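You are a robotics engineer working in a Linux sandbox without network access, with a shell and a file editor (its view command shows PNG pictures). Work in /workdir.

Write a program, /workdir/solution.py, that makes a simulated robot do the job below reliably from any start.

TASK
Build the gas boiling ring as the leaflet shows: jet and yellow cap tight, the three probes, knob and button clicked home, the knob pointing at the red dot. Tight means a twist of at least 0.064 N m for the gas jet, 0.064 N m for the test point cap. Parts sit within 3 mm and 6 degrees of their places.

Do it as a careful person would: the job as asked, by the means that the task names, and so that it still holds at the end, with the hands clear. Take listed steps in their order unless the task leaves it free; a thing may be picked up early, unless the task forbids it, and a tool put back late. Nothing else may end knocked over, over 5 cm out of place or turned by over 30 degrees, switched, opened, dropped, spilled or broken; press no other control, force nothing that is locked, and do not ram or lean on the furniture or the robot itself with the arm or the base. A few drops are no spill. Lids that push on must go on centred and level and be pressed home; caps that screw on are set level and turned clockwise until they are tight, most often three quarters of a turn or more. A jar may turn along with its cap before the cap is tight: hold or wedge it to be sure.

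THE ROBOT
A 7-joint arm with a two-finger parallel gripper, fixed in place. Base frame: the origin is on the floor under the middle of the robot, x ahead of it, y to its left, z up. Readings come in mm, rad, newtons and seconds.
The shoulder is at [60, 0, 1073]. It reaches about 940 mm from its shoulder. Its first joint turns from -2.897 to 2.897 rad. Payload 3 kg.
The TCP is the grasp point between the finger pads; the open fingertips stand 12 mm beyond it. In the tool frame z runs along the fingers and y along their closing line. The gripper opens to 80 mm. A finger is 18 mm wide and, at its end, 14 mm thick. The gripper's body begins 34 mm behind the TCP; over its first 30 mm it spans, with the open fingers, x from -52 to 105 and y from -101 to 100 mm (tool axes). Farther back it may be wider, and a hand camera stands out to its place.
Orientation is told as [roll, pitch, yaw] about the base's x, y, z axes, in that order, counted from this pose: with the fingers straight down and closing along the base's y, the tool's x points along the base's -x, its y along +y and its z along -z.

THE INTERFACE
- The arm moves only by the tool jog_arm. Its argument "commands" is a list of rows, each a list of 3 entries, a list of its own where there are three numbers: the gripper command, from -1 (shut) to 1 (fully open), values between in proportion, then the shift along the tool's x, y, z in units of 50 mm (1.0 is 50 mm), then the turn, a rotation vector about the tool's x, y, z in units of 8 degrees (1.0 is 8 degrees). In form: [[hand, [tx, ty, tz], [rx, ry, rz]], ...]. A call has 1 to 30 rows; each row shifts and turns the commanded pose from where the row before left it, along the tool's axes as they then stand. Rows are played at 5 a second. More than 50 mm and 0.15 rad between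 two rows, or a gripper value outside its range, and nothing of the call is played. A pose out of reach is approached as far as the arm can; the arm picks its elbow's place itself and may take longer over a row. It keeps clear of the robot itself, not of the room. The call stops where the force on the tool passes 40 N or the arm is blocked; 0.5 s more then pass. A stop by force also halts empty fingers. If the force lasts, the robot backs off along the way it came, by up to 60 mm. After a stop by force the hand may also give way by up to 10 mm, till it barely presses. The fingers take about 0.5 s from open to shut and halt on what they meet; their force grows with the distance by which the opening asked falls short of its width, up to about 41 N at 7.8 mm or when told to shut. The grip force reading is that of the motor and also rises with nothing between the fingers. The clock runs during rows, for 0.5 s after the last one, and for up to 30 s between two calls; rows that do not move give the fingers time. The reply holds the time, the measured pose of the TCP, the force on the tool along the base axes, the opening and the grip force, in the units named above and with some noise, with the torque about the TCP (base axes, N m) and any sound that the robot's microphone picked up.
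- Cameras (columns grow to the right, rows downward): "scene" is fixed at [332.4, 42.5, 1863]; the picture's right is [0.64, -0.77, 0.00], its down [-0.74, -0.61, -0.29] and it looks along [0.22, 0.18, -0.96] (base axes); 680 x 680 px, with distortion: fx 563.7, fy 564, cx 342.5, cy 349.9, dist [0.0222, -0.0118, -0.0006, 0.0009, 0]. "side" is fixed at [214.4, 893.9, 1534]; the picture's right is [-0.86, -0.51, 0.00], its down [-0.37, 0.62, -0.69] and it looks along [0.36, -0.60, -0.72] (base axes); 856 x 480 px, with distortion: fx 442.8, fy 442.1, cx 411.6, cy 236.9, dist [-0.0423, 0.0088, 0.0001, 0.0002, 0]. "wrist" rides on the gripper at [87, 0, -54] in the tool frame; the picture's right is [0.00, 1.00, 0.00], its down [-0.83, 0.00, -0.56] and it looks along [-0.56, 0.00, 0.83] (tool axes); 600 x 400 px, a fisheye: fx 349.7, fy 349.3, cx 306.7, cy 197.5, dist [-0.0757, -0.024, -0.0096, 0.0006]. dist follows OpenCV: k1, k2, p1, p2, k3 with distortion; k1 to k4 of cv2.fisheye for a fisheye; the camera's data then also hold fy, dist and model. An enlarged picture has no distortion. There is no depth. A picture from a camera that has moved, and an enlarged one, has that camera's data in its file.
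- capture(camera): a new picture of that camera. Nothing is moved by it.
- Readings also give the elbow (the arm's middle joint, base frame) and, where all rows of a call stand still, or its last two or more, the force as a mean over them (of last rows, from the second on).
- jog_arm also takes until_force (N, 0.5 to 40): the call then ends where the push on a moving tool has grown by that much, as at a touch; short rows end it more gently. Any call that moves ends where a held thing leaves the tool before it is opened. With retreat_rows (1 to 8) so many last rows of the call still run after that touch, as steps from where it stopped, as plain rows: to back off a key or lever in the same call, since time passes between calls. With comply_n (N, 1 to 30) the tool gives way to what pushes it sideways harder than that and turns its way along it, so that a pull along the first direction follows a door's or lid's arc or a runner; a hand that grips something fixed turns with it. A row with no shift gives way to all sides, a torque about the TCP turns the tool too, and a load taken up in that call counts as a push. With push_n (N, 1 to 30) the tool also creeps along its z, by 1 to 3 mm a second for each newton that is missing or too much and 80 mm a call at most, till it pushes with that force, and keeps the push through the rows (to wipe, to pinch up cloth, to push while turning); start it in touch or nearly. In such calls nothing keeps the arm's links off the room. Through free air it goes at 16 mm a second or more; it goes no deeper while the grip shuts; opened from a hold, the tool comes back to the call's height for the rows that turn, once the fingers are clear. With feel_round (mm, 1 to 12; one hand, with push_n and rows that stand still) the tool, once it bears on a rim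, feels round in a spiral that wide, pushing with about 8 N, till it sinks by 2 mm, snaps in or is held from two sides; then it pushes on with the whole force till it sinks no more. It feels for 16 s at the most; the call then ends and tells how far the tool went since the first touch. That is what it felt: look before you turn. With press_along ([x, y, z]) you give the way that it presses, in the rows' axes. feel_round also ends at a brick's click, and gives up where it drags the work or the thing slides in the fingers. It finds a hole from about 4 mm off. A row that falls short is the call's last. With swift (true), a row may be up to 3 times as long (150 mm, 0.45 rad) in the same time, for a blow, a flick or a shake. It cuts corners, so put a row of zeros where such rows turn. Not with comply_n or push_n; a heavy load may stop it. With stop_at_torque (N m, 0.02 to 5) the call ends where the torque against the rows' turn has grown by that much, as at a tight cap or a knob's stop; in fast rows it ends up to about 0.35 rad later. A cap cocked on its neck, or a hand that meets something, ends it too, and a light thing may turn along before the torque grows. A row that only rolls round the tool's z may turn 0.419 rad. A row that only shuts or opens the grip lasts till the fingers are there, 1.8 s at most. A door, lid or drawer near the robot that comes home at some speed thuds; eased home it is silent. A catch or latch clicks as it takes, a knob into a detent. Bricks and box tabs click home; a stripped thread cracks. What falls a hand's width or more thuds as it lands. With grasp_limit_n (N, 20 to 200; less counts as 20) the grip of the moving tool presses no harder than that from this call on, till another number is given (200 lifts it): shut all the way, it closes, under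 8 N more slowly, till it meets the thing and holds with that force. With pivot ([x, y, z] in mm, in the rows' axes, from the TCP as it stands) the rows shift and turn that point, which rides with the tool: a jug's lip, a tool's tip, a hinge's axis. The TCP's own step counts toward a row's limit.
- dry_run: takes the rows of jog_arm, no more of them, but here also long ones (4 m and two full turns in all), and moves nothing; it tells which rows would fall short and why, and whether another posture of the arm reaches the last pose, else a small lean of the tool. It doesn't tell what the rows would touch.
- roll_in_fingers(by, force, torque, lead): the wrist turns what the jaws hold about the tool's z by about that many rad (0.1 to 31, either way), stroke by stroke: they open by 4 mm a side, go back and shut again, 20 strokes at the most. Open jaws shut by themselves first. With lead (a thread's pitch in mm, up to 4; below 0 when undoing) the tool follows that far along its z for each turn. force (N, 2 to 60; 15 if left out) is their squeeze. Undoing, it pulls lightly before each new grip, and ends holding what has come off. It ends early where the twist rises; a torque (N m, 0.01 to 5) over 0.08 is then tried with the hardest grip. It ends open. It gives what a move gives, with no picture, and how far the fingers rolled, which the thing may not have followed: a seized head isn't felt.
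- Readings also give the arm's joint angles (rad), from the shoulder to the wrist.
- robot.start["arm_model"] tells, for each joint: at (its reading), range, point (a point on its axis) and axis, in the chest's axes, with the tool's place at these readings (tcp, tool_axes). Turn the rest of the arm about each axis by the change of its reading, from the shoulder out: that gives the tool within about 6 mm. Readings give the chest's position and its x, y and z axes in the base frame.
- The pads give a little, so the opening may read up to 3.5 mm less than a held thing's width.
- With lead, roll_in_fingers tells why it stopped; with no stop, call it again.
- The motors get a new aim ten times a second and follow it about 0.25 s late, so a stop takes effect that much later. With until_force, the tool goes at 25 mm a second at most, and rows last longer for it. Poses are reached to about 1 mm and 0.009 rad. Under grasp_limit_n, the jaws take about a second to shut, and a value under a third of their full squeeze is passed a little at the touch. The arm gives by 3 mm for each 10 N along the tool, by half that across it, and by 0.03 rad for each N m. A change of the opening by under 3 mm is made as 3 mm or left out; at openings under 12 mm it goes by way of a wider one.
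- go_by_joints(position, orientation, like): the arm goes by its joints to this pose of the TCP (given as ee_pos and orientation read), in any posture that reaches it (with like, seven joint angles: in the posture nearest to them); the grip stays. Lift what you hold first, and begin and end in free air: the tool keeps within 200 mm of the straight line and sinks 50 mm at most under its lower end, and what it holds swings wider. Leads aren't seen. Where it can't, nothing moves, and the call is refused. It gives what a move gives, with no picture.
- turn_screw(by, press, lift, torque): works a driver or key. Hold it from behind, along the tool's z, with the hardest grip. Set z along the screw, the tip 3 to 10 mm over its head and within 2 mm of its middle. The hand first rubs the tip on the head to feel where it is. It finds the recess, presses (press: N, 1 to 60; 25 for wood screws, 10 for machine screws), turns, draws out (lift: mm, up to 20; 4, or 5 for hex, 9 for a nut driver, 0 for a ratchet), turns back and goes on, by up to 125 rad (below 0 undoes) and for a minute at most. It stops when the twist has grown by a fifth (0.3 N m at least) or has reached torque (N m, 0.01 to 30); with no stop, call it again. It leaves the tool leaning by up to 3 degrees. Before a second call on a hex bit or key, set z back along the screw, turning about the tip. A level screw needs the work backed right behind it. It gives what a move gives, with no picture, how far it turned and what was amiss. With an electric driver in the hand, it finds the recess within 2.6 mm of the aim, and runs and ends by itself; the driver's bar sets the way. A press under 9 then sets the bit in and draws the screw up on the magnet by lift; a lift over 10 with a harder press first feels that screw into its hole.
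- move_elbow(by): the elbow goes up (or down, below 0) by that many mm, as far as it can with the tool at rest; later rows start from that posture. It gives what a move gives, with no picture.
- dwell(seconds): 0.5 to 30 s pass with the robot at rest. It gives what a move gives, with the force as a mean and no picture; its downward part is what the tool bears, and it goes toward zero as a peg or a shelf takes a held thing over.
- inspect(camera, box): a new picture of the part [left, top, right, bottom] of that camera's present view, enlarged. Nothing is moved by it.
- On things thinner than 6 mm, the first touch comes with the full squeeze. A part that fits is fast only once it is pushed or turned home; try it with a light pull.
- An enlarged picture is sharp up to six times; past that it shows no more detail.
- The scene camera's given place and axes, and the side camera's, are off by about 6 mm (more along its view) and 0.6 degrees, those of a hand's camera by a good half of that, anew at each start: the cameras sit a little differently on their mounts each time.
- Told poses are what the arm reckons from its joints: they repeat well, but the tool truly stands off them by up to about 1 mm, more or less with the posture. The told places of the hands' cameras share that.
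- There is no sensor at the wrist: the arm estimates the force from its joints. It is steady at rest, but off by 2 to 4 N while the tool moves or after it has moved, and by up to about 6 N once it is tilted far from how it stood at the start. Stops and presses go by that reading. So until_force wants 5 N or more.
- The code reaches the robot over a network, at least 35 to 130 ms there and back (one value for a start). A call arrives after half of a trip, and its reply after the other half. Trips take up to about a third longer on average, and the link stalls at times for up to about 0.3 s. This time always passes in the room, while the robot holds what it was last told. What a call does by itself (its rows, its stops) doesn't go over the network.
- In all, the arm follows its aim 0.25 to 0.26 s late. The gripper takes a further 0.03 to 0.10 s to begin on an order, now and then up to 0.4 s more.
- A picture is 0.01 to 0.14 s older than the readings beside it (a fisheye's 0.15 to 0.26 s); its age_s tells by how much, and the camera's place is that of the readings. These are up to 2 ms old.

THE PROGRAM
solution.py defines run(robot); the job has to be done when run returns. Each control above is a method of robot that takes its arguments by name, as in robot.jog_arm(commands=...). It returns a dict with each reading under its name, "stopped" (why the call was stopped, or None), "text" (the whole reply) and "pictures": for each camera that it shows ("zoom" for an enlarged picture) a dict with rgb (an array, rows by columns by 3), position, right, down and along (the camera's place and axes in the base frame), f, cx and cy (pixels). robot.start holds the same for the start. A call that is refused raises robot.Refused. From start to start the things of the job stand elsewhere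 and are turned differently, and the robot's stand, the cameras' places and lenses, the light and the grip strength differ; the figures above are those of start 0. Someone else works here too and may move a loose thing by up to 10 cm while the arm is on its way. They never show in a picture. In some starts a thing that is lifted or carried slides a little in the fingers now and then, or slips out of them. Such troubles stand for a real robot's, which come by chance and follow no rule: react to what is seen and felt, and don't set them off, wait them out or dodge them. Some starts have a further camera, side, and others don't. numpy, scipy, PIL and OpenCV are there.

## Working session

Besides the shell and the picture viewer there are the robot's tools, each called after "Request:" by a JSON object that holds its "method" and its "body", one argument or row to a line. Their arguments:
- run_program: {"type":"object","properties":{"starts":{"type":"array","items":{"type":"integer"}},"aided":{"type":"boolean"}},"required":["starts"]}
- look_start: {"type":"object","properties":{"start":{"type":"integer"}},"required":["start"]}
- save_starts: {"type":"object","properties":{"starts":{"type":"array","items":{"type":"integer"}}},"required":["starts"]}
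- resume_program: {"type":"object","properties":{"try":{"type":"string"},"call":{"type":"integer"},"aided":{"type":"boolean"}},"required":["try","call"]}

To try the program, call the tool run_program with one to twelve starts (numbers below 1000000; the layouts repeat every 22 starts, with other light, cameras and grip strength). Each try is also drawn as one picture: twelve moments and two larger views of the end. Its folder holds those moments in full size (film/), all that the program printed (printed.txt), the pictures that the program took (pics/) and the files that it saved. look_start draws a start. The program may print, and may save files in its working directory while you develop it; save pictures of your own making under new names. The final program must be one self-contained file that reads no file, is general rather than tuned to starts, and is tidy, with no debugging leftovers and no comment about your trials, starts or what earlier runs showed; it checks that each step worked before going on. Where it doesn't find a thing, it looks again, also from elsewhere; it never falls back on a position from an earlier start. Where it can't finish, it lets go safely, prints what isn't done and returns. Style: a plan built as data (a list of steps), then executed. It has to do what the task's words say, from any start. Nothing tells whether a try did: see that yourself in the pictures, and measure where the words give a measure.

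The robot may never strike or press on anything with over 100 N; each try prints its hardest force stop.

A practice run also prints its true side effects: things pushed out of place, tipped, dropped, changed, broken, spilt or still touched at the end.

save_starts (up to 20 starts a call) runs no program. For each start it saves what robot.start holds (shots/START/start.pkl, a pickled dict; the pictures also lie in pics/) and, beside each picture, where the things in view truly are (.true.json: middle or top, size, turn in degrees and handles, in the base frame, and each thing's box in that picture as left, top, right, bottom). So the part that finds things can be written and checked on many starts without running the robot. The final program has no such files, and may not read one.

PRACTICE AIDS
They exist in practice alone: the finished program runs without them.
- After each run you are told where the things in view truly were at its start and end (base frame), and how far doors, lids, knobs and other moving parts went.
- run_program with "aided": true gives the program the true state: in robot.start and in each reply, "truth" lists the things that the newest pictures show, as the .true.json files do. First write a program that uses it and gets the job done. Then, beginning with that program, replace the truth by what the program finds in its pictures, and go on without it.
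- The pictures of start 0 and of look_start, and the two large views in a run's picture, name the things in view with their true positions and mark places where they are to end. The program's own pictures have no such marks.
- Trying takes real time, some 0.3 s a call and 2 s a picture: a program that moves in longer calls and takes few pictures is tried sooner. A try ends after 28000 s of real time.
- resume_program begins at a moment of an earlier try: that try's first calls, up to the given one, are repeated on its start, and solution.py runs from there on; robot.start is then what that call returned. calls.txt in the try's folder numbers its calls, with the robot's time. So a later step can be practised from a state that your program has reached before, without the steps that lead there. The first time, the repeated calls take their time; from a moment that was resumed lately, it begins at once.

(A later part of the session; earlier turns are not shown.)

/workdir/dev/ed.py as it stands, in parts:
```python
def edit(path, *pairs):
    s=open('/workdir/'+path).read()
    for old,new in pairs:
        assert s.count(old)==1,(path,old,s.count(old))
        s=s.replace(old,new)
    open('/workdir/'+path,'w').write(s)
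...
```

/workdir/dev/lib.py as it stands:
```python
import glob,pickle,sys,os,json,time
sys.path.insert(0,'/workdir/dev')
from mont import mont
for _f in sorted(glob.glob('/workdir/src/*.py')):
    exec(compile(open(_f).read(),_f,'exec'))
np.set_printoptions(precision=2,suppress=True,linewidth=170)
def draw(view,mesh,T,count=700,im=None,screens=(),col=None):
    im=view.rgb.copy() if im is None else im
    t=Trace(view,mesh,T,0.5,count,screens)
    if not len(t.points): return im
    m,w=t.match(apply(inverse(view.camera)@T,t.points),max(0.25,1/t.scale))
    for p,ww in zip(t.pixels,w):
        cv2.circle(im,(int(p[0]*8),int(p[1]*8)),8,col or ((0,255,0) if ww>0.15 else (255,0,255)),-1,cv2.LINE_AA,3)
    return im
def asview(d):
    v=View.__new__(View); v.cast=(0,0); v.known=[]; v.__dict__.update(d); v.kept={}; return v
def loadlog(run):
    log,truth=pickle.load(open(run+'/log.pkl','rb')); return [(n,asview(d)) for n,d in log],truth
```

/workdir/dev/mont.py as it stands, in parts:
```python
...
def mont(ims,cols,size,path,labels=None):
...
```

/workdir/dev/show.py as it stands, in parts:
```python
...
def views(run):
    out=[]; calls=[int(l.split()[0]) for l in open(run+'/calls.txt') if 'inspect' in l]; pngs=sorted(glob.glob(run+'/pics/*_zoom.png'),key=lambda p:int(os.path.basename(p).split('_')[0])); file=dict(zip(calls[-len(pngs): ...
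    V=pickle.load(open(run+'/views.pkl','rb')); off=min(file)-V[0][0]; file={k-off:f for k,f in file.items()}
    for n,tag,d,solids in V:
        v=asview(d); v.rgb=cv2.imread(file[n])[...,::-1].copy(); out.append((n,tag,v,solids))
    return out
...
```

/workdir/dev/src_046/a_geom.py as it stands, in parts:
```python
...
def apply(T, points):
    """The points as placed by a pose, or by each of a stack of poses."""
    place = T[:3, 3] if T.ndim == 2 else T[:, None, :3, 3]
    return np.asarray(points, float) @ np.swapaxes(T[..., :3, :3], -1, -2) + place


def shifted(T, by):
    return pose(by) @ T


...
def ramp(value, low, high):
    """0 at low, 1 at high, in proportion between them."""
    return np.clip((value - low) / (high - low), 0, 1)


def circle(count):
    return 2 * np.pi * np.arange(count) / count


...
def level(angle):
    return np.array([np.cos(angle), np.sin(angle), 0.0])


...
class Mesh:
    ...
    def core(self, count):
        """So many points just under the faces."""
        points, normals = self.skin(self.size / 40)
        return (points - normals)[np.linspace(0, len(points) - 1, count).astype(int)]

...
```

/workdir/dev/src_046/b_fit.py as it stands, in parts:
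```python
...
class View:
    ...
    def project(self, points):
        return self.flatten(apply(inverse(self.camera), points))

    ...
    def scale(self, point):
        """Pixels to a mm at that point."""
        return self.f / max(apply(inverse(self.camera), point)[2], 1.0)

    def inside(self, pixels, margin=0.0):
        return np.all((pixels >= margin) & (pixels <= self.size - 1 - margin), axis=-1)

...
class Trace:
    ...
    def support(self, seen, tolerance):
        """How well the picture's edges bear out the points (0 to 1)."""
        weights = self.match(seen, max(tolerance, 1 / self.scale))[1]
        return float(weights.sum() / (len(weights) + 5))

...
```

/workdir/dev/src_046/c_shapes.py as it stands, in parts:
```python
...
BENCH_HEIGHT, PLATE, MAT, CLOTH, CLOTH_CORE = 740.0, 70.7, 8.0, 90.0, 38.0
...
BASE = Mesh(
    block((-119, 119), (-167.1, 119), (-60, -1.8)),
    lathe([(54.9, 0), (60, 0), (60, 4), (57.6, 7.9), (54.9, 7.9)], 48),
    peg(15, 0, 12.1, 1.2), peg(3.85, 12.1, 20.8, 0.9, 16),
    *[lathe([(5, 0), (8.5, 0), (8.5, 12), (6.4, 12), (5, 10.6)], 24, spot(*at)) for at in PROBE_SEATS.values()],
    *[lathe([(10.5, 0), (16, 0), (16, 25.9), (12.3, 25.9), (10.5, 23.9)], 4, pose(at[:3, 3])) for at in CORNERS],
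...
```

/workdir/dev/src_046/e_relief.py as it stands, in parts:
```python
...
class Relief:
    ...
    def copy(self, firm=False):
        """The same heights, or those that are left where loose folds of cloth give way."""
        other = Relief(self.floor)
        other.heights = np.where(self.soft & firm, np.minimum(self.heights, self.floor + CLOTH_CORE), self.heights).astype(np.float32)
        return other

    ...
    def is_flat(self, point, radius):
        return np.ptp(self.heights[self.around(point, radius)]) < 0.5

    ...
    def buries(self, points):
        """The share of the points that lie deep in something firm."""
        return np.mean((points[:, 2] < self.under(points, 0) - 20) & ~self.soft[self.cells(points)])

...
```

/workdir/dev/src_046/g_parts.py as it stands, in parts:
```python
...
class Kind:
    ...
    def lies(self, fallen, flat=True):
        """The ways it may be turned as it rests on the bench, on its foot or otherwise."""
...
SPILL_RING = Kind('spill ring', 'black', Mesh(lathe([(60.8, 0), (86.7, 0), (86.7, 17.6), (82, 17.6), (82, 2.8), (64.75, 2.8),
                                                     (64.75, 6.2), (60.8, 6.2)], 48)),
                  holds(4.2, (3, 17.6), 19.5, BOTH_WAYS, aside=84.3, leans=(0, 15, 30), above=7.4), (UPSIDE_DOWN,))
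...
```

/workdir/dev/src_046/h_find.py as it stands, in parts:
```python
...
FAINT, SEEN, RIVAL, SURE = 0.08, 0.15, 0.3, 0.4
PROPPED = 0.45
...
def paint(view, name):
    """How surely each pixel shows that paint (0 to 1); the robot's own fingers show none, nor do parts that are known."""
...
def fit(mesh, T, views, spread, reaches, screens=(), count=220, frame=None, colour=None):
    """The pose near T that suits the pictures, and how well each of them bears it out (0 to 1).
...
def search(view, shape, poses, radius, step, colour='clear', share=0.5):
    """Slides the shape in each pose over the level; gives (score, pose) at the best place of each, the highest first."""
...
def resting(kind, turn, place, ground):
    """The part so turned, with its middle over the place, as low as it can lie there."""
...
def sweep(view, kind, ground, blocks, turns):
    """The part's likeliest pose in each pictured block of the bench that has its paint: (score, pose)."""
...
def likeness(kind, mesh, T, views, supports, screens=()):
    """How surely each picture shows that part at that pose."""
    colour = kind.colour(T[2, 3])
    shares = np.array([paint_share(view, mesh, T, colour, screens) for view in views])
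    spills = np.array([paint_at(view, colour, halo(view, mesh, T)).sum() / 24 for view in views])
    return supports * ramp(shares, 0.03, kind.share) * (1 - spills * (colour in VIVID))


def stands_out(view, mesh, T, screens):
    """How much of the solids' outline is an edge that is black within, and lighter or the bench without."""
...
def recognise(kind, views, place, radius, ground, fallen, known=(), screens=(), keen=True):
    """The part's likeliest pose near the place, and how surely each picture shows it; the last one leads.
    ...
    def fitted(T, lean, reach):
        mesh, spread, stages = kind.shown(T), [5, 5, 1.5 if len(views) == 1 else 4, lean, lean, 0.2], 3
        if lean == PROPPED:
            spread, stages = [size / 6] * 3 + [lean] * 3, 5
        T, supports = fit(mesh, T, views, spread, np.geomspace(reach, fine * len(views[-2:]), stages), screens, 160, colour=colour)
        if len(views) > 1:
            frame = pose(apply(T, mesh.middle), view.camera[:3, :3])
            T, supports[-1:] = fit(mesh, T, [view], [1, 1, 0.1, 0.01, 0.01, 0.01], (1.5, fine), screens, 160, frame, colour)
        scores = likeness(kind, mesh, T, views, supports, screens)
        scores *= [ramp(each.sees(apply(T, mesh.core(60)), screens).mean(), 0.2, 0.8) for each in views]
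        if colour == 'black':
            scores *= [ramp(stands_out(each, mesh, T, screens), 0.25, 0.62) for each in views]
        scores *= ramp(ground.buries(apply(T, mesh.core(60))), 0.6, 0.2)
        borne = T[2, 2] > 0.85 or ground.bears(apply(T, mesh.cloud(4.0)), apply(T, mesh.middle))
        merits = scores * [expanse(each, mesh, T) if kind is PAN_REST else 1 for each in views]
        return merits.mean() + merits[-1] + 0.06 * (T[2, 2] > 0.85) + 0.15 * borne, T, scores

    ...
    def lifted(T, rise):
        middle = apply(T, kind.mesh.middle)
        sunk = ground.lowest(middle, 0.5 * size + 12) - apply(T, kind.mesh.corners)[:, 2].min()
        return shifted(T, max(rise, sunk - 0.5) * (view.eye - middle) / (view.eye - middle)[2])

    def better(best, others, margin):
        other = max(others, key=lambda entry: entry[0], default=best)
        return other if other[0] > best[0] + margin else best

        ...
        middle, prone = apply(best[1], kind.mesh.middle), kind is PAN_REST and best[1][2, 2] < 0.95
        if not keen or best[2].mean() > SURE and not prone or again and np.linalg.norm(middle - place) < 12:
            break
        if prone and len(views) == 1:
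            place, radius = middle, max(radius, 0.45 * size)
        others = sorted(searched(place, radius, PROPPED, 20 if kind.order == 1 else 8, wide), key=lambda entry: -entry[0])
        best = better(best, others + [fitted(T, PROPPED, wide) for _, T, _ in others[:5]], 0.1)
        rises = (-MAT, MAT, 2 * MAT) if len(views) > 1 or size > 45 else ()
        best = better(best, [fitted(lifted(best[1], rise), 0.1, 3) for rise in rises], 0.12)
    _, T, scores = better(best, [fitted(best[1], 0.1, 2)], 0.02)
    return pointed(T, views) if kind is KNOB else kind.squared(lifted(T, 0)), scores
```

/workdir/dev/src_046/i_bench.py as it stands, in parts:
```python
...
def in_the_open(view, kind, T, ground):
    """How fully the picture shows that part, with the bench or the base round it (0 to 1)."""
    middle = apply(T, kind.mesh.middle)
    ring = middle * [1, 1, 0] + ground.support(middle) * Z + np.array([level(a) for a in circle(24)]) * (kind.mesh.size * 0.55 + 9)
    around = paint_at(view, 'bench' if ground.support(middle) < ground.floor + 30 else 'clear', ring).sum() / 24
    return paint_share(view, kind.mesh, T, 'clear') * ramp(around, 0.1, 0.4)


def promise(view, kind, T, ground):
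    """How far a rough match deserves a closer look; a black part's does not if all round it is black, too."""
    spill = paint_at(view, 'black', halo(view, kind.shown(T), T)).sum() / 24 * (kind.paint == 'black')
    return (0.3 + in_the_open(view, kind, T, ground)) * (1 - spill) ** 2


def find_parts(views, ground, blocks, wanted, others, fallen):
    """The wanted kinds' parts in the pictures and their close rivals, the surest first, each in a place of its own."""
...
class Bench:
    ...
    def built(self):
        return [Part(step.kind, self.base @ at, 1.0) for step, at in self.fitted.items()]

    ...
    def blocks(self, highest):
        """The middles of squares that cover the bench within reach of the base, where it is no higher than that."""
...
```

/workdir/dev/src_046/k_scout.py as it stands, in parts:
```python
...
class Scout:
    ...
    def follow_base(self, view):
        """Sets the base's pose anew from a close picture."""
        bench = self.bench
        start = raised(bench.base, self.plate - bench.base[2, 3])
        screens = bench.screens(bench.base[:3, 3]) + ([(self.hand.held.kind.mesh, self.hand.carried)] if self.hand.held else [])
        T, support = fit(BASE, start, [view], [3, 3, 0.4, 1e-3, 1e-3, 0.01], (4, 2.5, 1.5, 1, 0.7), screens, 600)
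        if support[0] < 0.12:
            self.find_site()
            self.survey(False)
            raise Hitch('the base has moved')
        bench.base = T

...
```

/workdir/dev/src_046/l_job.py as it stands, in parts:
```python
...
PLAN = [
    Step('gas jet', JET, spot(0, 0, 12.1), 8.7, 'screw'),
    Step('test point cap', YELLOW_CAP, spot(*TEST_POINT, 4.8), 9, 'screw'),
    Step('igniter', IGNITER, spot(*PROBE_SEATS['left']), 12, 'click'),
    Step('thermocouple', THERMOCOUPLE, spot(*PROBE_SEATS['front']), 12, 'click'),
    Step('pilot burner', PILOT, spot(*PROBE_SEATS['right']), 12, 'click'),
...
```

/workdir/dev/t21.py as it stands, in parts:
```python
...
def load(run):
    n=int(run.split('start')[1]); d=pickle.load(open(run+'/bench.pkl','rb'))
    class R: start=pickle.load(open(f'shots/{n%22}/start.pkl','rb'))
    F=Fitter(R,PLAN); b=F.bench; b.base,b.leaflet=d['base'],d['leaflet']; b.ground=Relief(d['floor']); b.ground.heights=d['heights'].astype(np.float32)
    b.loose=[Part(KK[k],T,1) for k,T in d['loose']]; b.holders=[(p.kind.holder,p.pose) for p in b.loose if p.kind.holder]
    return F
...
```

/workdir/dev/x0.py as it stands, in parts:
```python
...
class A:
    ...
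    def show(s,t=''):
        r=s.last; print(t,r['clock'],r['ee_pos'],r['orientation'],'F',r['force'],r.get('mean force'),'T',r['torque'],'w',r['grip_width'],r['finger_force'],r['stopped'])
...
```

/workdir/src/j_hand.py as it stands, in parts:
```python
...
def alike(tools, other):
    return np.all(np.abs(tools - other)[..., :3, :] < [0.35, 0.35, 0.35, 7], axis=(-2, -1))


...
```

View /workdir/v/a.png

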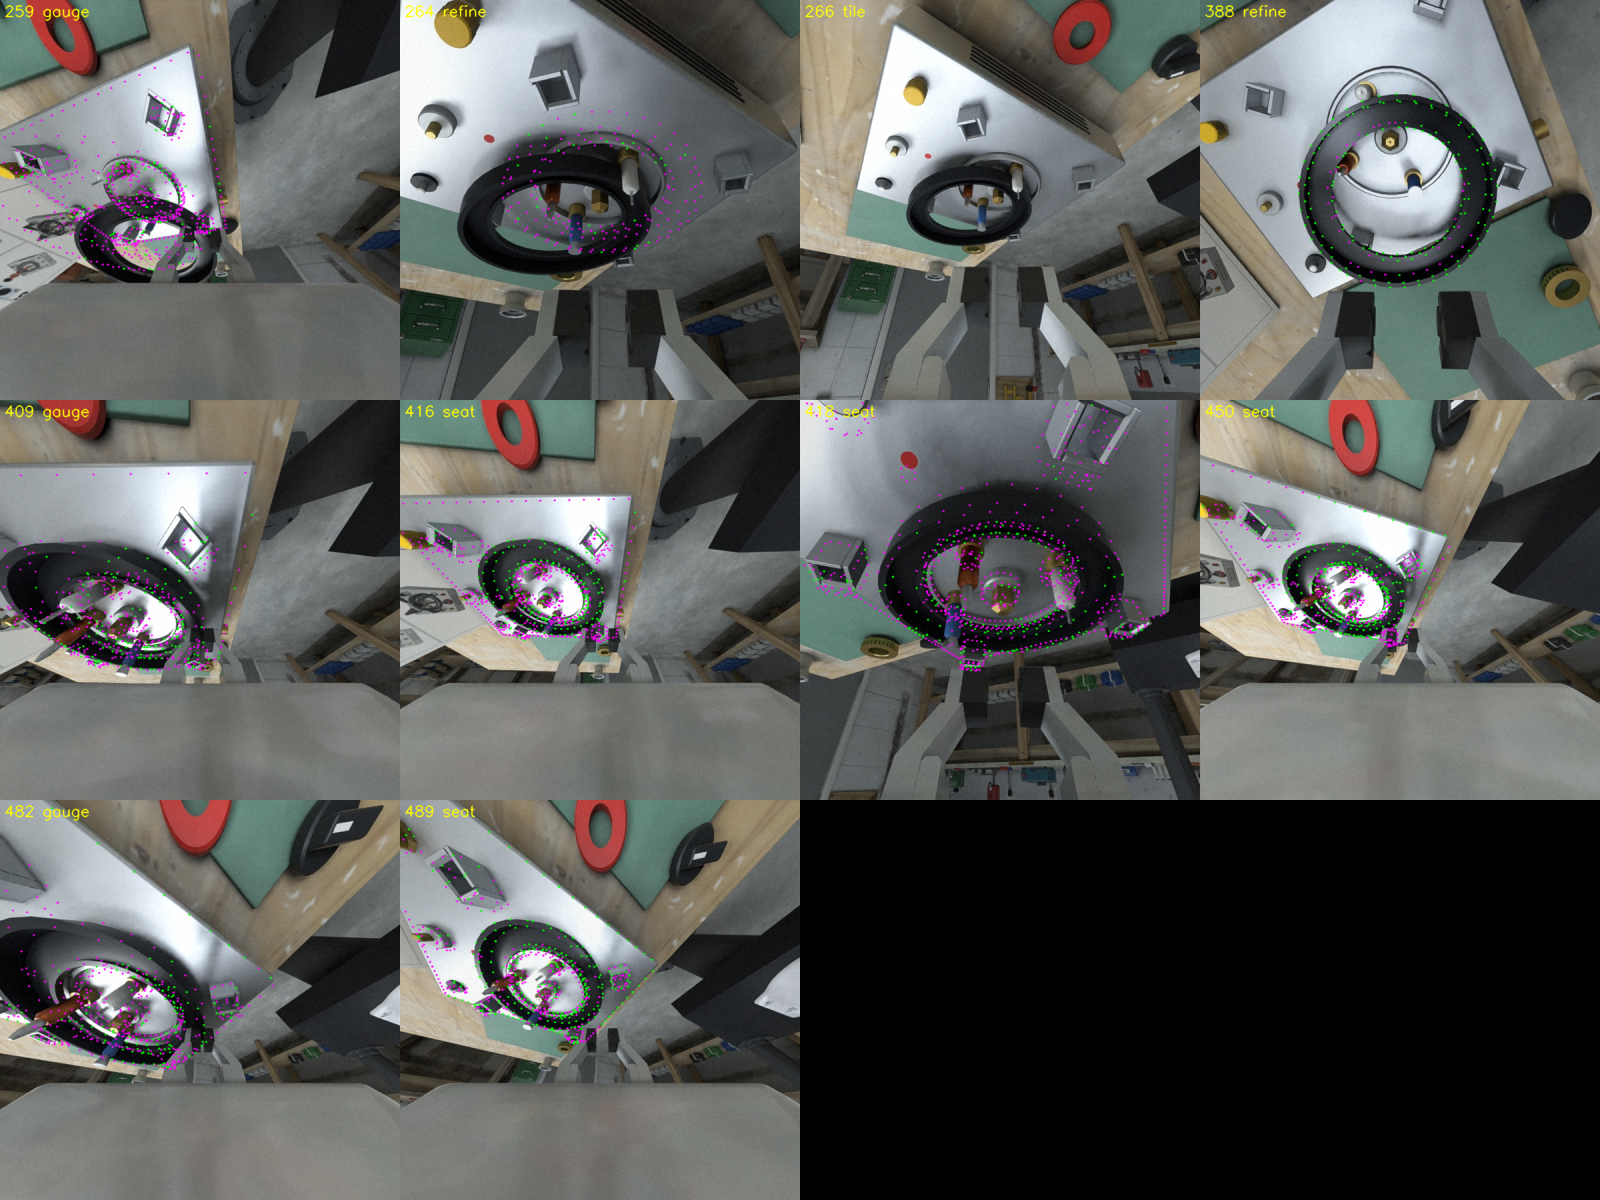

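```bash
cd /workdir; cat dev/t21.py | head -30; cat dev/t40.py | head -50; grep -h " base " runs/04[3456]*/trace.txt | awk '{print $3}' | sort -n | awk '{a[NR]=$1} END {print NR, a[1], a[int(NR*0.01)+1], a[int(NR*0.02)], a[int(NR*0.05)], a[int(NR*0.1)], a[int(NR/2)]}'; grep " base 0.[012]" runs/04[3456]*/trace.txt | cut -c1-90 | grep -v 046_start53; tail -30 dev/trace.py
```

```text
from t9 import *
def load(run):
    n=int(run.split('start')[1]); d=pickle.load(open(run+'/bench.pkl','rb'))
    class R: start=pickle.load(open(f'shots/{n%22}/start.pkl','rb'))
    F=Fitter(R,PLAN); b=F.bench; b.base,b.leaflet=d['base'],d['leaflet']; b.ground=Relief(d['floor']); b.ground.heights=d['heights'].astype(np.float32)
    b.loose=[Part(KK[k],T,1) for k,T in d['loose']]; b.holders=[(p.kind.holder,p.pose) for p in b.loose if p.kind.holder]
    return F
if __name__=='__main__':
    F=load('runs/028_start0'); b=F.bench; h=F.hand
    print([ (inverse(b.base)@L)[:3,3] for L in b.leaflet],[np.degrees(rotvec(inverse(b.base)@L)) for L in b.leaflet])
    for s in PLAN[:10]: b.fitted[s]=s.seat
    b.loose=[p for p in b.loose if p.kind is PAN_REST]
    R=b.relief(); G=F.goals(PLAN[10])
    for hold in PAN_REST.holds:
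        if abs(hold.at[2,3]-73)<0.1:
            t=G@hold.at; P=h.arm.posture(t)
            print(t[0,:3,0],t[0,:3,2],'strain',P.strain,'roll',P.roll,'arm',R.arm_room(P,2),'hand',R.hand_room(t,23,2))
# single-view recognition of fallen pan rests on logged views
from t21 import *
import show
k=PAN_REST; ims=[]; labels=[]
SETS={'a':[('runs/044_start49',10,[395,399,403,407,415,553,559,565]),('runs/044_start49',10,[441,445,450,455,459,462,465,470,473,479,482,486])],
      'b':[('runs/041_start21',12,[433,436,456,507,510,522]),('runs/042_start21',12,[172,187,189,192,208,252,256,264,272,278]),('runs/043_start21',12,[337,459,462])]}
for run,done,calls in SETS[sys.argv[1]]:
    F=load(run); b=F.bench; b.holders=[(m,spot(*T[:3,3],heading(T[:,0]))) for m,T in b.holders]
    b.fitted={s:s.seat for s in PLAN[:done]}; b.loose=[p for p in b.loose if p.kind in (BEZEL,KNOB,BUTTON)]
    for n,tag,v,s in show.views(run):
        if tag!='refine' or n not in calls: continue
        p=Part(k,s[0][1]); t0=time.time(); v.known=b.built()
        T,sc=recognise(k,[v],p.middle,47 if p.pose[2,2]>0.999 else 20,b.ground,(False,True),[p.pose],b.screens(p.middle,p))
        print(n,f'{sc[0]:.2f} {time.time()-t0:.0f}s',apply(T,k.mesh.middle).round(),T[:3,2],T[:3,1],flush=True)
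        ims.append(draw(v,k.mesh,T,120)); labels.append(f'{n} {sc[0]:.2f}')
mont(ims,5,320,'v/a.png',labels)
956 0.13 0.24 0.31 0.35 0.38 0.48
runs/043_start21/trace.txt:[422]      base 0.26 [ 0.  -0.4  0.1]
runs/043_start21/trace.txt:[427]      base 0.24 [ 0.4 -0.1  0.1]
runs/043_start23/trace.txt:[373]      base 0.28 [-1.1 -1.3  0. ]
runs/043_start23/trace.txt:[401]      base 0.25 [-0.1 -0.   0.1]
runs/043_start23/trace.txt:[406]      base 0.24 [-0.2  0.3 -0. ]
runs/043_start23/trace.txt:[413]      base 0.29 [ 0.4  0.  -0. ]
runs/046_start55/trace.txt:[351]      base 0.26 [-0.1 -0.8 -0.1]
        LOG('  gauge', (after - before)[:3, 3], np.degrees(rotvec(after @ inverse(before))), f"{_S['like'][0]:.2f} {max(_S['like']):.2f} n{len(_S['like'])}", _err(self.hand.held.kind, self.hand.carried))
        _keep('gauge', _S['view'], [(self.hand.held.kind.name, self.hand.carried), ('base', self.bench.base)])
Scout.gauge = gauge
_wrap(Scout, 'follow_base', lambda self, r, view: LOG(f"     base {_S['base'][1]:.2f}", _S['base'][2]))
def _seat(self, r, step, views):
    m = inverse(step.seat) @ r[0]
    LOG('  seat', step.name, m[:3, 3], np.degrees(rotvec(m)), f"{r[1]:.2f}"); _keep('seat', views[-1], [(step.kind.name, self.bench.base @ r[0]), ('base', self.bench.base)])
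_wrap(Scout, 'seat_of', _seat)
_wrap(Fitter, 'offer', lambda self, r, step: LOG('  offered', (inverse(self.seated(step).pose) @ self.hand.carried)[:3, 3]))
_wrap(Fitter, 'review', lambda self, r: LOG('  REVIEWED', [s.name for s in self.left()][:3]))
_wrap(Hand, 'nudge', lambda self, r, part, s: LOG('  NUDGED', part.middle))
_wrap(Fitter, 'make_room', lambda self, r, part: LOG('  NEIGHBOUR of', part.kind.name, 'is', r and r.kind.name, r and r.middle))
_wrap(Fitter, 'best_stand', lambda self, r, *a: r and LOG('  STAND', r.seat[:3, 3], r.seat[:2, 0]))
_wrap(Fitter, 'recover', lambda self, r: LOG('  RECOVERED', bool(self.hand.held)))
def _performed(self, r, step):
    LOG('STEP', step.name, r, f"clock {self.arm.reading['clock']:.0f} real {time.time() - _t0:.0f}")
_wrap(Fitter, 'perform', _performed)
_wrap(Fitter, '__init__', lambda self, r, *a: _S.update(fitter=self))
TROUBLES = Hitch
_init = Hitch.__init__
Hitch.__init__ = lambda self, *a: (LOG('HITCH', *a), _init(self, *a))[1]
_run = run
def run(robot):
    try: _run(robot)
    except Exception: LOG(traceback.format_exc()); print(traceback.format_exc()[-600:])
    pickle.dump(_S['views'], open('views.pkl', 'wb'))
def _prepared(self, r):
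    b = self.bench
    pickle.dump(dict(base=b.base, leaflet=b.leaflet, floor=b.ground.floor, heights=b.ground.heights.astype(np.float16), loose=[(p.kind.name, p.pose) for p in b.loose]), open('bench.pkl', 'wb'))
_wrap(Fitter, 'prepare', _prepared)
```

```bash
cd /workdir; cat > dev/t51.py <<'E'
from t21 import *
import show
run='runs/046_start53'; F=load(run); b=F.bench; b.fitted={s:s.seat for s in PLAN[:5]}
base0=b.base.copy()
for n,tag,v,s in show.views(run):
    if n not in (402,409,416,436,443,450,475,482,489) or tag not in('gauge','seat'): continue
    screens=[(SPILL_RING.mesh,s[0][1])]+[(p.kind.mesh,p.pose) for p in b.built()]
    t=time.time()
    T,sup=fit(BASE,base0,[v],[3,3,0.4,1e-3,1e-3,0.01],(4,2.5,1.5,1,0.7),screens,600); t1=time.time()-t
    T2,sup2=fit(BASE,base0,[v],[15,15,0.4,1e-3,1e-3,0.05],(16,10,6,4,2.5,1.5,1,0.7),screens,600)
    r=[fit(BASE,shifted(base0,9*level(a)),[v],[8,8,0.4,1e-3,1e-3,0.04],(8,6,4,2.5,1.5,1,0.7),screens,600) for a in circle(6)]
    T3,sup3=max(r,key=lambda p:p[1][0])
    print(n,sup,T[:2,3],'|',sup2,T2[:2,3],'|',sup3,T3[:2,3],f'{t1:.2f} {time.time()-t:.1f}s')
E
OMP_NUM_THREADS=1 python dev/t51.py; cat > dev/t52.py <<'E'
from t21 import *
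import show
run='runs/046_start53'; F=load(run); b=F.bench; b.fitted={s:s.seat for s in PLAN[:5]}
k=SPILL_RING; b.loose=[p for p in b.loose if p.kind not in [s.kind for s in PLAN[:6]]]
ims=[];labels=[]
true=np.array([525.3,309.3,836.3])
for n,tag,v,s in show.views(run):
    if not 262<n<387: continue
    if not v.inside(v.project(true)): continue
    v.known=b.loose+b.built(); t0=time.time()
    if n==264: T,sc=recognise(k,[v],np.array([502.2,267.9,821.3]),81,b.ground,(False,True),[s[0][1]],b.screens(true))
    else:
        P=find_parts([v],b.ground,b.blocks(90),[k],b.loose+b.built(),True)
        if not P: print(n,'none',v.project(true),v.size,f'{time.time()-t0:.0f}s'); ims.append(v.rgb); labels.append(str(n)); continue
        T,sc=P[0].pose,[P[0].score]
    print(n,f'{sc[0]:.2f} {time.time()-t0:.0f}s',apply(T,k.mesh.middle).round(),T[:3,2],flush=True)
    ims.append(draw(v,k.mesh,T,120)); labels.append(f'{n} {sc[0]:.2f}')
mont(ims,5,320,'v/a.png',labels)
E
OMP_NUM_THREADS=1 python dev/t52.py
```

```text
402 [0.14] [502.95 266.81] | [0.36] [507.03 262.64] | [0.36] [506.7  261.72] 0.16 1.7s
409 [0.15] [502.12 267.52] | [0.32] [507.27 262.09] | [0.3] [509.31 263.8 ] 0.12 1.3s
416 [0.13] [502.86 267.23] | [0.37] [507.39 262.4 ] | [0.37] [507.55 262.11] 0.17 1.9s
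436 [0.13] [501.5  267.03] | [0.36] [506.98 261.87] | [0.36] [506.97 261.87] 0.14 1.5s
443 [0.15] [502.1  267.87] | [0.36] [507.43 262.33] | [0.35] [507.44 262.31] 0.11 1.2s
450 [0.14] [502.89 266.54] | [0.38] [506.98 262.7 ] | [0.38] [507.39 262.27] 0.14 1.5s
475 [0.11] [503.63 266.28] | [0.37] [507.23 262.25] | [0.37] [507.23 262.26] 0.15 1.7s
482 [0.14] [504.04 265.66] | [0.38] [507.61 262.07] | [0.39] [507.63 262.08] 0.12 1.4s
489 [0.17] [504.82 265.33] | [0.4] [507.46 261.8 ] | [0.4] [507.47 261.85] 0.17 1.8s
264 0.00 2s [503. 268. 821.] [ 0.01 -0.01  1.  ]
266 none [256.48 319.29] [600 600] 24s
277 none [155.82 439.62] [600 600] 23s
281 none [496.66 433.93] [600 600] 24s
283 none [262.59 346.24] [600 600] 23s
285 0.15 21s [256.  28. 799.] [ 0.58 -0.   -0.82]
294 none [294.74  51.75] [600 600] 23s
296 none [512.16 482.34] [600 600] 25s
312 none [158.61 439.16] [600 600] 24s
318 none [496.49 432.91] [600 600] 25s
321 none [262.71 347.22] [600 600] 25s
323 0.14 22s [253.  11. 796.] [ 0.58 -0.   -0.82]
332 none [293.03  52.45] [600 600] 26s
334 none [514.96 483.1 ] [600 600] 23s
351 none [158.36 441.59] [600 600] 22s
357 none [495.82 432.13] [600 600] 22s
359 none [264.86 347.43] [600 600] 25s
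361 none [267.15 548.39] [600 600] 23s
369 none [298.99  51.93] [600 600] 25s
371 none [515.86 480.42] [600 600] 22s
386 none [157.85 441.51] [600 600] 23s
```

```bash
cd /workdir; cat > dev/t53.py <<'E'
from t21 import *
import show
run='runs/046_start53'; F=load(run); b=F.bench; b.fitted={s:s.seat for s in PLAN[:5]}
k=SPILL_RING; b.loose=[p for p in b.loose if p.kind not in [s.kind for s in PLAN[:6]]]
V=show.views(run); T0=[s[0][1] for n,tag,v,s in V if n==390][0]
ims=[];labels=[]
for n,tag,v,s in V:
    if n not in (264,266,277,283): continue
    v.known=b.loose+b.built(); scr=b.screens(T0[:3,3])
    T,sup=fit(k.mesh,T0,[v],[5,5,3,.1,.1,.2],(4,2,1),scr,160,colour='black')
    print(n,'sup',sup,'like',likeness(k,k.mesh,T,[v],sup,scr),'out',stands_out(v,k.mesh,T,scr),'bur',b.ground.buries(apply(T,k.mesh.core(60))),'open',in_the_open(v,k,T,b.ground),'prom',promise(v,k,T,b.ground), 'flat',b.ground.is_flat(np.array([502.2,267.9,821.3]),0.5*k.mesh.size+6), b.ground.support(T[:3,3]), k.mesh.size)
    place=np.array([502.2,267.9,821.3])
    for flat in (True,False):
        poses=[resting(k,turn,place,b.ground) for turn in k.lies(False,flat)]
        for sc,P in search(v,k.shown,poses,81,5.8,'black',0.5)[:3]: print('   ',flat,round(sc,3),apply(P,k.mesh.middle),P[:3,2])
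    print('   true',search(v,k.shown,[T],12,3,'black',0.5)[0][0])
    ims.append(draw(v,k.mesh,T,120)); ims.append(np.repeat((paint(v,'black')*255).astype(np.uint8)[...,None],3,2)); labels+=[str(n),'']
mont(ims,4,400,'v/a.png',labels)
E
OMP_NUM_THREADS=1 python dev/t53.py
```

```text
264 sup [0.49] like [0.49] out 0.7489644763918378 bur 0.0 open 0.9677419 prom 0.3129584 flat True 810.0 173.4
    True 0.565 [519.56 325.76 818.8 ] [0. 0. 1.]
    False 0.565 [519.56 325.76 818.8 ] [0. 0. 1.]
    False 0.537 [525.34 279.47 844.03] [-0.26 -0.15  0.96]
    False 0.451 [525.34 285.26 844.03] [ 0.   -0.3   0.96]
   true 0.6041059966874277
266 sup [0.46] like [0.46] out 0.6747390940512592 bur 0.0 open 0.9677419 prom 0.43022317 flat True 810.0 173.4
    True 0.575 [519.56 325.76 818.8 ] [0. 0. 1.]
    False 0.575 [519.56 325.76 818.8 ] [0. 0. 1.]
    False 0.547 [525.34 279.47 844.03] [-0.26 -0.15  0.96]
    False 0.428 [525.34 273.69 844.03] [ 0.   -0.3   0.96]
   true 0.6558391524111177
277 sup [0.48] like [0.48] out 0.5612962234506343 bur 0.0 open 0.91020405 prom 0.4897399 flat True 810.0 173.4
    True 0.363 [531.13 308.4  818.8 ] [0. 0. 1.]
    False 0.43 [513.77 302.61 844.03] [-0.26  0.15  0.96]
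    False 0.394 [513.77 302.61 844.03] [-0.26 -0.15  0.96]
    False 0.363 [531.13 308.4  818.8 ] [0. 0. 1.]
   true 0.5129609918343322
283 sup [0.44] like [0.44] out 0.7201520632076592 bur 0.0 open 0.9444444 prom 0.3170024 flat True 810.0 173.4
    True 0.64 [519.56 308.4  818.8 ] [0. 0. 1.]
    False 0.64 [519.56 308.4  818.8 ] [0. 0. 1.]
    False 0.579 [531.13 291.04 844.03] [-0.26  0.15  0.96]
    False 0.539 [531.13 296.83 844.03] [-0.26 -0.15  0.96]
   true 0.5605649409723827
```

```bash
cd /workdir; cat > dev/t54.py <<'E'
from t21 import *
import show
run='runs/046_start53'; F=load(run); b=F.bench; b.fitted={s:s.seat for s in PLAN[:5]}
k=SPILL_RING; b.loose=[p for p in b.loose if p.kind not in [s.kind for s in PLAN[:6]]]
V=show.views(run); T0=[s[0][1] for n,tag,v,s in V if n==390][0]; size=k.mesh.size
for n,tag,v,s in V:
    if n not in (264,266,277,283): continue
    v.known=b.loose+b.built(); scr=b.screens(T0[:3,3]); place=np.array([502.2,267.9,821.3]); fine=max(1.5/v.scale(place),.6)
    print(n,fine)
    poses=[resting(k,turn,place,b.ground) for turn in k.lies(False,False)]
    for sc,P in search(v,k.shown,poses,81,5.8,'black',0.5)[:4]:
      for reach,st in ((8.7,5),(14,6),(20,7)):
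        T,sup=fit(k.mesh,P,[v],[size/6]*3+[.45]*3,np.geomspace(reach,fine,st),scr,160,colour='black')
        print('   ',reach,apply(P,k.mesh.middle),apply(T,k.mesh.middle),T[:3,2],sup,round(stands_out(v,k.mesh,T,scr),2))
E
OMP_NUM_THREADS=1 python dev/t54.py; cat src/b_fit.py | sed -n 60,163p
```

```text
264 0.9143071215540706
    8.7 [519.56 325.76 818.8 ] [520.   319.38 824.14] [-0.    0.02  1.  ] [0.14] 0.16
    14 [519.56 325.76 818.8 ] [521.01 315.44 827.85] [0.01 0.04 1.  ] [0.16] 0.16
    20 [519.56 325.76 818.8 ] [523.56 312.24 833.91] [-0.1  -0.04  0.99] [0.31] 0.44
    8.7 [525.34 279.47 844.03] [523.46 283.2  840.85] [-0.19 -0.15  0.97] [0.15] 0.14
    14 [525.34 279.47 844.03] [524.76 282.85 840.98] [-0.18 -0.16  0.97] [0.16] 0.13
    20 [525.34 279.47 844.03] [528.58 279.35 845.05] [-0.17 -0.13  0.98] [0.16] 0.12
    8.7 [525.34 285.26 844.03] [525.07 286.51 841.63] [ 0.01 -0.32  0.95] [0.13] 0.09
    14 [525.34 285.26 844.03] [524.7  296.54 834.08] [-0.01 -0.38  0.93] [0.12] 0.11
    20 [525.34 285.26 844.03] [525.63 297.29 831.49] [-0.06 -0.39  0.92] [0.14] 0.1
    8.7 [519.56 279.47 844.03] [521.27 276.82 846.19] [ 0.22 -0.11  0.97] [0.08] 0.04
    14 [519.56 279.47 844.03] [520.27 281.95 843.54] [ 0.25 -0.16  0.95] [0.09] 0.04
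    20 [519.56 279.47 844.03] [521.52 281.35 845.23] [ 0.27 -0.13  0.95] [0.1] 0.03
266 1.3982998862896796
    8.7 [519.56 325.76 818.8 ] [518.25 322.12 823.78] [-0.01  0.    1.  ] [0.2] 0.23
    14 [519.56 325.76 818.8 ] [521.37 318.37 828.41] [-0.04 -0.01  1.  ] [0.23] 0.27
    20 [519.56 325.76 818.8 ] [522.12 314.95 831.39] [-0.04  0.01  1.  ] [0.23] 0.26
    8.7 [525.34 279.47 844.03] [525.54 279.27 843.4 ] [-0.21 -0.16  0.96] [0.19] 0.2
    14 [525.34 279.47 844.03] [525.95 279.07 843.66] [-0.2  -0.16  0.97] [0.19] 0.17
    20 [525.34 279.47 844.03] [525.97 279.4  843.42] [-0.2  -0.16  0.97] [0.2] 0.16
    8.7 [525.34 273.69 844.03] [527.7  272.9  846.45] [-0.05 -0.3   0.95] [0.17] 0.11
    14 [525.34 273.69 844.03] [528.01 272.89 846.41] [-0.04 -0.3   0.95] [0.17] 0.1
    20 [525.34 273.69 844.03] [528.07 272.51 846.68] [-0.05 -0.29  0.95] [0.17] 0.1
    8.7 [525.34 285.26 844.03] [527.31 279.38 848.52] [ 0.25 -0.11  0.96] [0.11] 0.05
    14 [525.34 285.26 844.03] [530.46 270.36 855.22] [ 0.18 -0.08  0.98] [0.13] 0.07
    20 [525.34 285.26 844.03] [528.51 298.96 833.05] [ 0.15 -0.21  0.96] [0.16] 0.09
277 1.584145581798161
    8.7 [513.77 302.61 844.03] [524.01 307.25 834.42] [-0.24  0.07  0.97] [0.25] 0.31
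    14 [513.77 302.61 844.03] [527.47 308.22 833.16] [-0.15 -0.06  0.99] [0.35] 0.48
    20 [513.77 302.61 844.03] [525.94 308.41 836.53] [-0.11 -0.05  0.99] [0.48] 0.55
    8.7 [513.77 302.61 844.03] [520.76 303.55 833.64] [-0.3  -0.22  0.93] [0.22] 0.16
    14 [513.77 302.61 844.03] [514.64 300.09 839.63] [-0.22 -0.17  0.96] [0.26] 0.2
    20 [513.77 302.61 844.03] [502.5  300.57 849.99] [-0.19  0.01  0.98] [0.31] 0.26
    8.7 [531.13 308.4  818.8 ] [533.11 310.6  818.16] [-0.03  0.03  1.  ] [0.23] 0.18
    14 [531.13 308.4  818.8 ] [531.95 309.82 819.69] [-0.03  0.03  1.  ] [0.24] 0.18
    20 [531.13 308.4  818.8 ] [532.19 310.11 819.2 ] [-0.03  0.03  1.  ] [0.24] 0.17
    8.7 [525.34 302.61 844.03] [530.47 308.83 835.21] [-0.08 -0.26  0.96] [0.22] 0.31
    14 [525.34 302.61 844.03] [530.48 309.05 835.  ] [-0.11 -0.14  0.98] [0.28] 0.34
    20 [525.34 302.61 844.03] [526.06 308.41 836.43] [-0.11 -0.05  0.99] [0.48] 0.58
283 1.4826463674499526
    8.7 [519.56 308.4  818.8 ] [520.72 309.71 821.23] [-0.06  0.04  1.  ] [0.26] 0.5
    14 [519.56 308.4  818.8 ] [522.51 309.23 825.67] [-0.08  0.03  1.  ] [0.27] 0.52
    20 [519.56 308.4  818.8 ] [523.5  308.84 828.55] [-0.1   0.02  1.  ] [0.3] 0.52
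    8.7 [531.13 291.04 844.03] [534.03 288.17 853.82] [-0.28  0.18  0.94] [0.17] 0.11
    14 [531.13 291.04 844.03] [530.9  290.38 852.07] [-0.32  0.09  0.94] [0.19] 0.22
    20 [531.13 291.04 844.03] [531.11 291.33 854.04] [-0.32  0.05  0.95] [0.19] 0.21
    8.7 [531.13 296.83 844.03] [531.33 294.85 844.6 ] [-0.28 -0.23  0.93] [0.21] 0.27
    14 [531.13 296.83 844.03] [533.33 295.14 849.11] [-0.21 -0.15  0.97] [0.22] 0.3
    20 [531.13 296.83 844.03] [533.09 294.16 851.16] [-0.19 -0.13  0.97] [0.22] 0.31
    8.7 [531.13 302.61 844.03] [524.12 307.5  829.5 ] [-0.03  0.2   0.98] [0.19] 0.28
    14 [531.13 302.61 844.03] [521.71 310.39 822.23] [-0.04  0.08  1.  ] [0.23] 0.58
    20 [531.13 302.61 844.03] [523.79 310.82 828.25] [-0.07  0.1   0.99] [0.24] 0.52
    def smooth(self, sigma, colour=None):
        """The picture blurred, with a like contrast in dark and light parts; a vivid paint is a layer of its own."""
        sigma = round(2 ** (round(2 * np.log2(sigma)) / 2), 2)
        key = sigma, colour if colour in VIVID else None
        if key not in self.kept and key[1]:
            self.kept[key] = np.dstack([self.smooth(sigma), 70 * cv2.GaussianBlur(paint(self, colour), (0, 0), sigma)])
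        elif key not in self.kept:
            self.kept[key] = 20 * np.sqrt(cv2.GaussianBlur(self.rgb.astype(np.float32), (0, 0), sigma) + 8)

    def grain(self, sigma, colour):
        """Where the picture has edges and which way they face, as vectors at twice their angle."""
        key = 'grain', round(2 * np.log2(max(sigma, 0.7))), colour if colour in VIVID else None
        if key not in self.kept:
            sigma = 2 ** (key[1] / 2)
            tones = self.smooth(max(0.5 * sigma, 0.7), colour)
            dx, dy = (cv2.Sobel(tones, -1, *order) * max(0.5 * sigma, 1.2) / 3 for order in ((1, 0), (0, 1)))
            power = dot(dx, dx) + dot(dy, dy)
            facing = np.dstack([dot(dx, dx) - dot(dy, dy), 2 * dot(dx, dy)]) / (power + 250)[..., None]
            self.kept[key] = cv2.GaussianBlur(facing, (0, 0), sigma)

    def sample(self, pixels, sigma=1.0, colour=None):
        grid = pixels.astype(np.float32).reshape(len(pixels), -1, 2)
        out = cv2.remap(self.smooth(sigma, colour), grid, None, cv2.INTER_LINEAR, borderMode=cv2.BORDER_REPLICATE)
        return out.reshape(*pixels.shape[:-1], -1)


class Trace:
    """A mesh's visible edges in one view, each with the picture's edges that cross its normal."""

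    def __init__(self, view, mesh, T, reach, count, screens=(), colour=None):
        self.view, self.colour = view, colour
        eye = apply(inverse(T), view.eye)
        corners = view.project(apply(T, mesh.corners))
        low, high = np.clip(corners.min(0), 0, view.size), np.clip(corners.max(0), 0, view.size)
        focus = view.eye + view.rays((low + high) / 2) * np.linalg.norm(eye - mesh.corners.mean(0))
        self.scale = view.scale(focus)
        spacing = max(5 * np.linalg.norm(high - low) / count, 2.0) / self.scale
        edges, share, rim = mesh.outline(eye, spacing)
        points, tangents = mesh.along(edges, share)
        world = apply(T, points)
        pixels = view.project(world)
        keep = view.inside(pixels, 4) & (apply(inverse(view.camera), world)[:, 2] > 10)
        keep[keep] = view.sees(world[keep], screens)
        self.edges, self.share, self.rim = edges[keep], share[keep], rim[keep]
        self.points, self.pixels = points[keep], pixels[keep]
        way = unit(view.project(apply(T, self.points + 0.1 * tangents[keep])) - self.pixels)
        self.normals = way[:, ::-1] * [1, -1]
        self._search(way, reach * self.scale)

    def _search(self, way, reach):
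        step = max(reach / 14, 0.7)
        half = int(max(reach / step, 4)) + 2
        if not len(way):
            self.offsets = self.strength = np.zeros((0, 2 * half - 3))
            return
        across = np.arange(-half, half + 1) * step
        sigma = max(0.9 * step, 1.0)
        grid = (self.pixels[:, None, None] + across[None, :, None, None] * self.normals[:, None, None]
                + np.array([-2.0, 0, 2.0])[None, None, :, None] * sigma * way[:, None, None])
        tones = self.view.sample(grid, sigma, self.colour)
        slope = np.linalg.norm((tones[:, 2:] - tones[:, :-2]).mean(axis=2), axis=-1) / (2 * step)
        drift = np.linalg.norm(tones[:, 2:-2, 2] - tones[:, 2:-2, 0], axis=-1) / (4 * sigma)
        a, b, c = slope[:, :-2], slope[:, 1:-1], slope[:, 2:]
        contrast = np.maximum(b - 1.2 * drift, 0) * np.hypot(sigma, 1.2) * 1.45
        peak = (b > a) & (b >= c) & (contrast > 3.5)
        self.offsets = across[2:-2] + step * 0.5 * (a - c) / np.minimum(a - 2 * b + c, -1e-6)
        self.strength = np.where(peak, contrast / (contrast + 12), 0)

    def match(self, seen, tolerance):
        """The misses (mm) of the points, given in camera axes, and the weight of each."""
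        moved = self.slide(seen)
        miss = moved[:, None] - self.offsets / self.scale
        worth = self.strength / (1 + (miss / tolerance) ** 2)
        best = np.argmax(worth, axis=1)[:, None]
        miss = np.take_along_axis(miss, best, 1)[:, 0]
        return miss, np.take_along_axis(self.strength, best, 1)[:, 0] / (1 + (miss / tolerance) ** 2) ** 2

    def support(self, seen, tolerance):
        """How well the picture's edges bear out the points (0 to 1)."""
        weights = self.match(seen, max(tolerance, 1 / self.scale))[1]
        return float(weights.sum() / (len(weights) + 5))

    def slide(self, seen):
        return np.sum((self.view.flatten(seen) - self.pixels) * self.normals, axis=1) / self.scale


def adjust(traces, seen, values, spread, reach, centre=0.0, rounds=5):
    """Robust least squares: seen(values) gives each trace's points in its camera's axes."""
    values, spread = np.array(values, float), np.array(spread, float)
    nudges = np.diag(np.minimum(spread * 1e-2, 1e-3))
    now = seen(values)
    moved = np.concatenate([t.slide(p) for t, p in zip(traces, now)])
    slopes = np.array([(np.concatenate([t.slide(p) for t, p in zip(traces, seen(values + d))]) - moved) / d.sum()
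                       for d in nudges]).T
    for tolerance in reach * np.geomspace(0.7, 0.25, rounds):
        pairs = [t.match(p, max(tolerance, 0.6 / t.scale)) for t, p in zip(traces, now)]
        miss, weight = (np.concatenate(part) for part in zip(*pairs))
        weight = weight / (reach * 0.8) ** 2
        normal = slopes.T @ (slopes * weight[:, None]) + np.diag(spread ** -2)
        values -= np.linalg.solve(normal, slopes.T @ (miss * weight) + (values - centre) / spread ** 2)
        now = seen(values)
    return values
```

```bash
cd /workdir; python - <<'E'
import sys; sys.path.insert(0,'dev')
from ed import *
edit('src/h_find.py',
("""        scores = likeness(kind, mesh, T, views, supports, screens)
        scores *= [ramp(each.sees""","""        alike = likeness(kind, mesh, T, views, supports, screens)
        scores = alike * [ramp(each.sees"""),
("return merits.mean() + merits[-1] + 0.06 * (T[2, 2] > 0.85) + 0.15 * borne, T, scores",
 "return merits.mean() + merits[-1] + 0.05 * alike.mean() + 0.06 * (T[2, 2] > 0.85) + 0.15 * borne, T, scores"),
("""        best = better(best, [fitted(lifted(best[1], rise), 0.1, 3) for rise in rises], 0.12)
""","""        best = better(best, [fitted(lifted(best[1], rise), 0.1, 3) for rise in rises], 0.12)
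        if size > 45 and best[2].mean() < SURE:
            others = sorted((fitted(lifted(T, rise), PROPPED, wide) for _, T, _ in others[:3] for rise in MAT * np.arange(1, 5)),
                            key=lambda entry: -entry[0])
            best = better(best, others + [fitted(others[0][1], PROPPED, wide)], 0.12)
"""))
edit('src/k_scout.py',
("""        T, support = fit(BASE, start, [view], [3, 3, 0.4, 1e-3, 1e-3, 0.01], (4, 2.5, 1.5, 1, 0.7), screens, 600)
        if support[0] < 0.12:
""","""        T, support = fit(BASE, start, [view], [3, 3, 0.4, 1e-3, 1e-3, 0.01], (4, 2.5, 1.5, 1, 0.7), screens, 600)
        if support[0] < 0.28:
            T, support = max((T, support), fit(BASE, start, [view], [15, 15, 0.4, 1e-3, 1e-3, 0.05], np.geomspace(16, 0.7, 8), screens, 600),
                             key=lambda pair: pair[1][0])
        if support[0] < 0.17:
"""))
E
sed -i 's/alike = likeness/match = likeness/; s/scores = alike \*/scores = match */; s/0.05 \* alike.mean()/0.05 * match.mean()/' src/h_find.py
sed -i 's/if not 262<n<387: continue/if not 262<n<297: continue/' dev/t52.py; OMP_NUM_THREADS=1 python dev/t52.py
```

```text
264 0.21 3s [524. 312. 834.] [-0.1  -0.04  0.99]
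266 none [256.48 319.29] [600 600] 36s
277 none [155.82 439.62] [600 600] 45s
281 none [496.66 433.93] [600 600] 45s
283 none [262.59 346.24] [600 600] 44s
285 0.15 37s [256.  28. 799.] [ 0.58 -0.   -0.82]
294 none [294.74  51.75] [600 600] 42s
296 none [512.16 482.34] [600 600] 43s
```

```bash
cd /workdir; cat > dev/t55.py <<'E'
from t21 import *
import show
run='runs/046_start53'; F=load(run); b=F.bench; b.fitted={s:s.seat for s in PLAN[:5]}
k=SPILL_RING; b.loose=[p for p in b.loose if p.kind not in [s.kind for s in PLAN[:6]]]
true=np.array([525.3,309.3,836.3])
for n,tag,v,s in show.views(run):
    if n not in (266,283): continue
    v.known=b.loose+b.built(); turns=k.lies(False)[:1]+k.lies(True)[::2]
    M=[(sc*promise(v,k,T,b.ground),sc,apply(T,k.mesh.middle),T[2,2]) for sc,T in sweep(v,k,b.ground,b.blocks(90),turns)]
    print(n,len(M))
    for m in sorted(M,key=lambda m:-m[0])[:8]: print('   ',round(m[0],3),round(m[1],3),m[2],m[3])
    m=max(M,key=lambda m:m[0])
    T,sc=recognise(k,[v],m[2],12,b.ground,(False,True),screens=[]); print('  ->',sc,apply(T,k.mesh.middle),T[:3,2])
E
OMP_NUM_THREADS=1 python dev/t55.py
```

```text
266 66
    0.124 0.41 [520.54 351.23 818.8 ] 1.0
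    0.074 0.161 [498.76 522.34 756.3 ] 1.0
    0.061 0.32 [508.1  475.68 756.3 ] 1.0
    0.055 0.167 [554.76 351.23 818.8 ] -1.0
    0.055 0.167 [554.76 351.23 818.8 ] -1.0
    0.036 0.064 [592.1 201.9 818.8] 1.0
    0.034 0.081 [554.76 292.12 818.8 ] 1.0
    0.032 0.363 [511.21 295.23 818.8 ] -1.0
  -> [0.45] [525.12 310.27 835.99] [-0.11 -0.05  0.99]
283 104
    0.091 0.49 [526.76 295.23 818.8 ] -1.0
    0.09 0.588 [523.65 304.56 818.8 ] -1.0
    0.047 0.145 [554.76 310.79 818.8 ] -1.0
    0.042 0.117 [498.76 229.9  818.8 ] 1.0
    0.041 0.097 [402.32 761.9  748.3 ] -1.0
    0.039 0.108 [498.76 229.9  818.8 ] 1.0
    0.032 0.043 [601.43 195.68 818.8 ] 1.0
    0.03 0.143 [315.21 827.23 748.3 ] -1.0
  -> [0.46] [524.64 308.99 835.06] [-0.11 -0.05  0.99]
```

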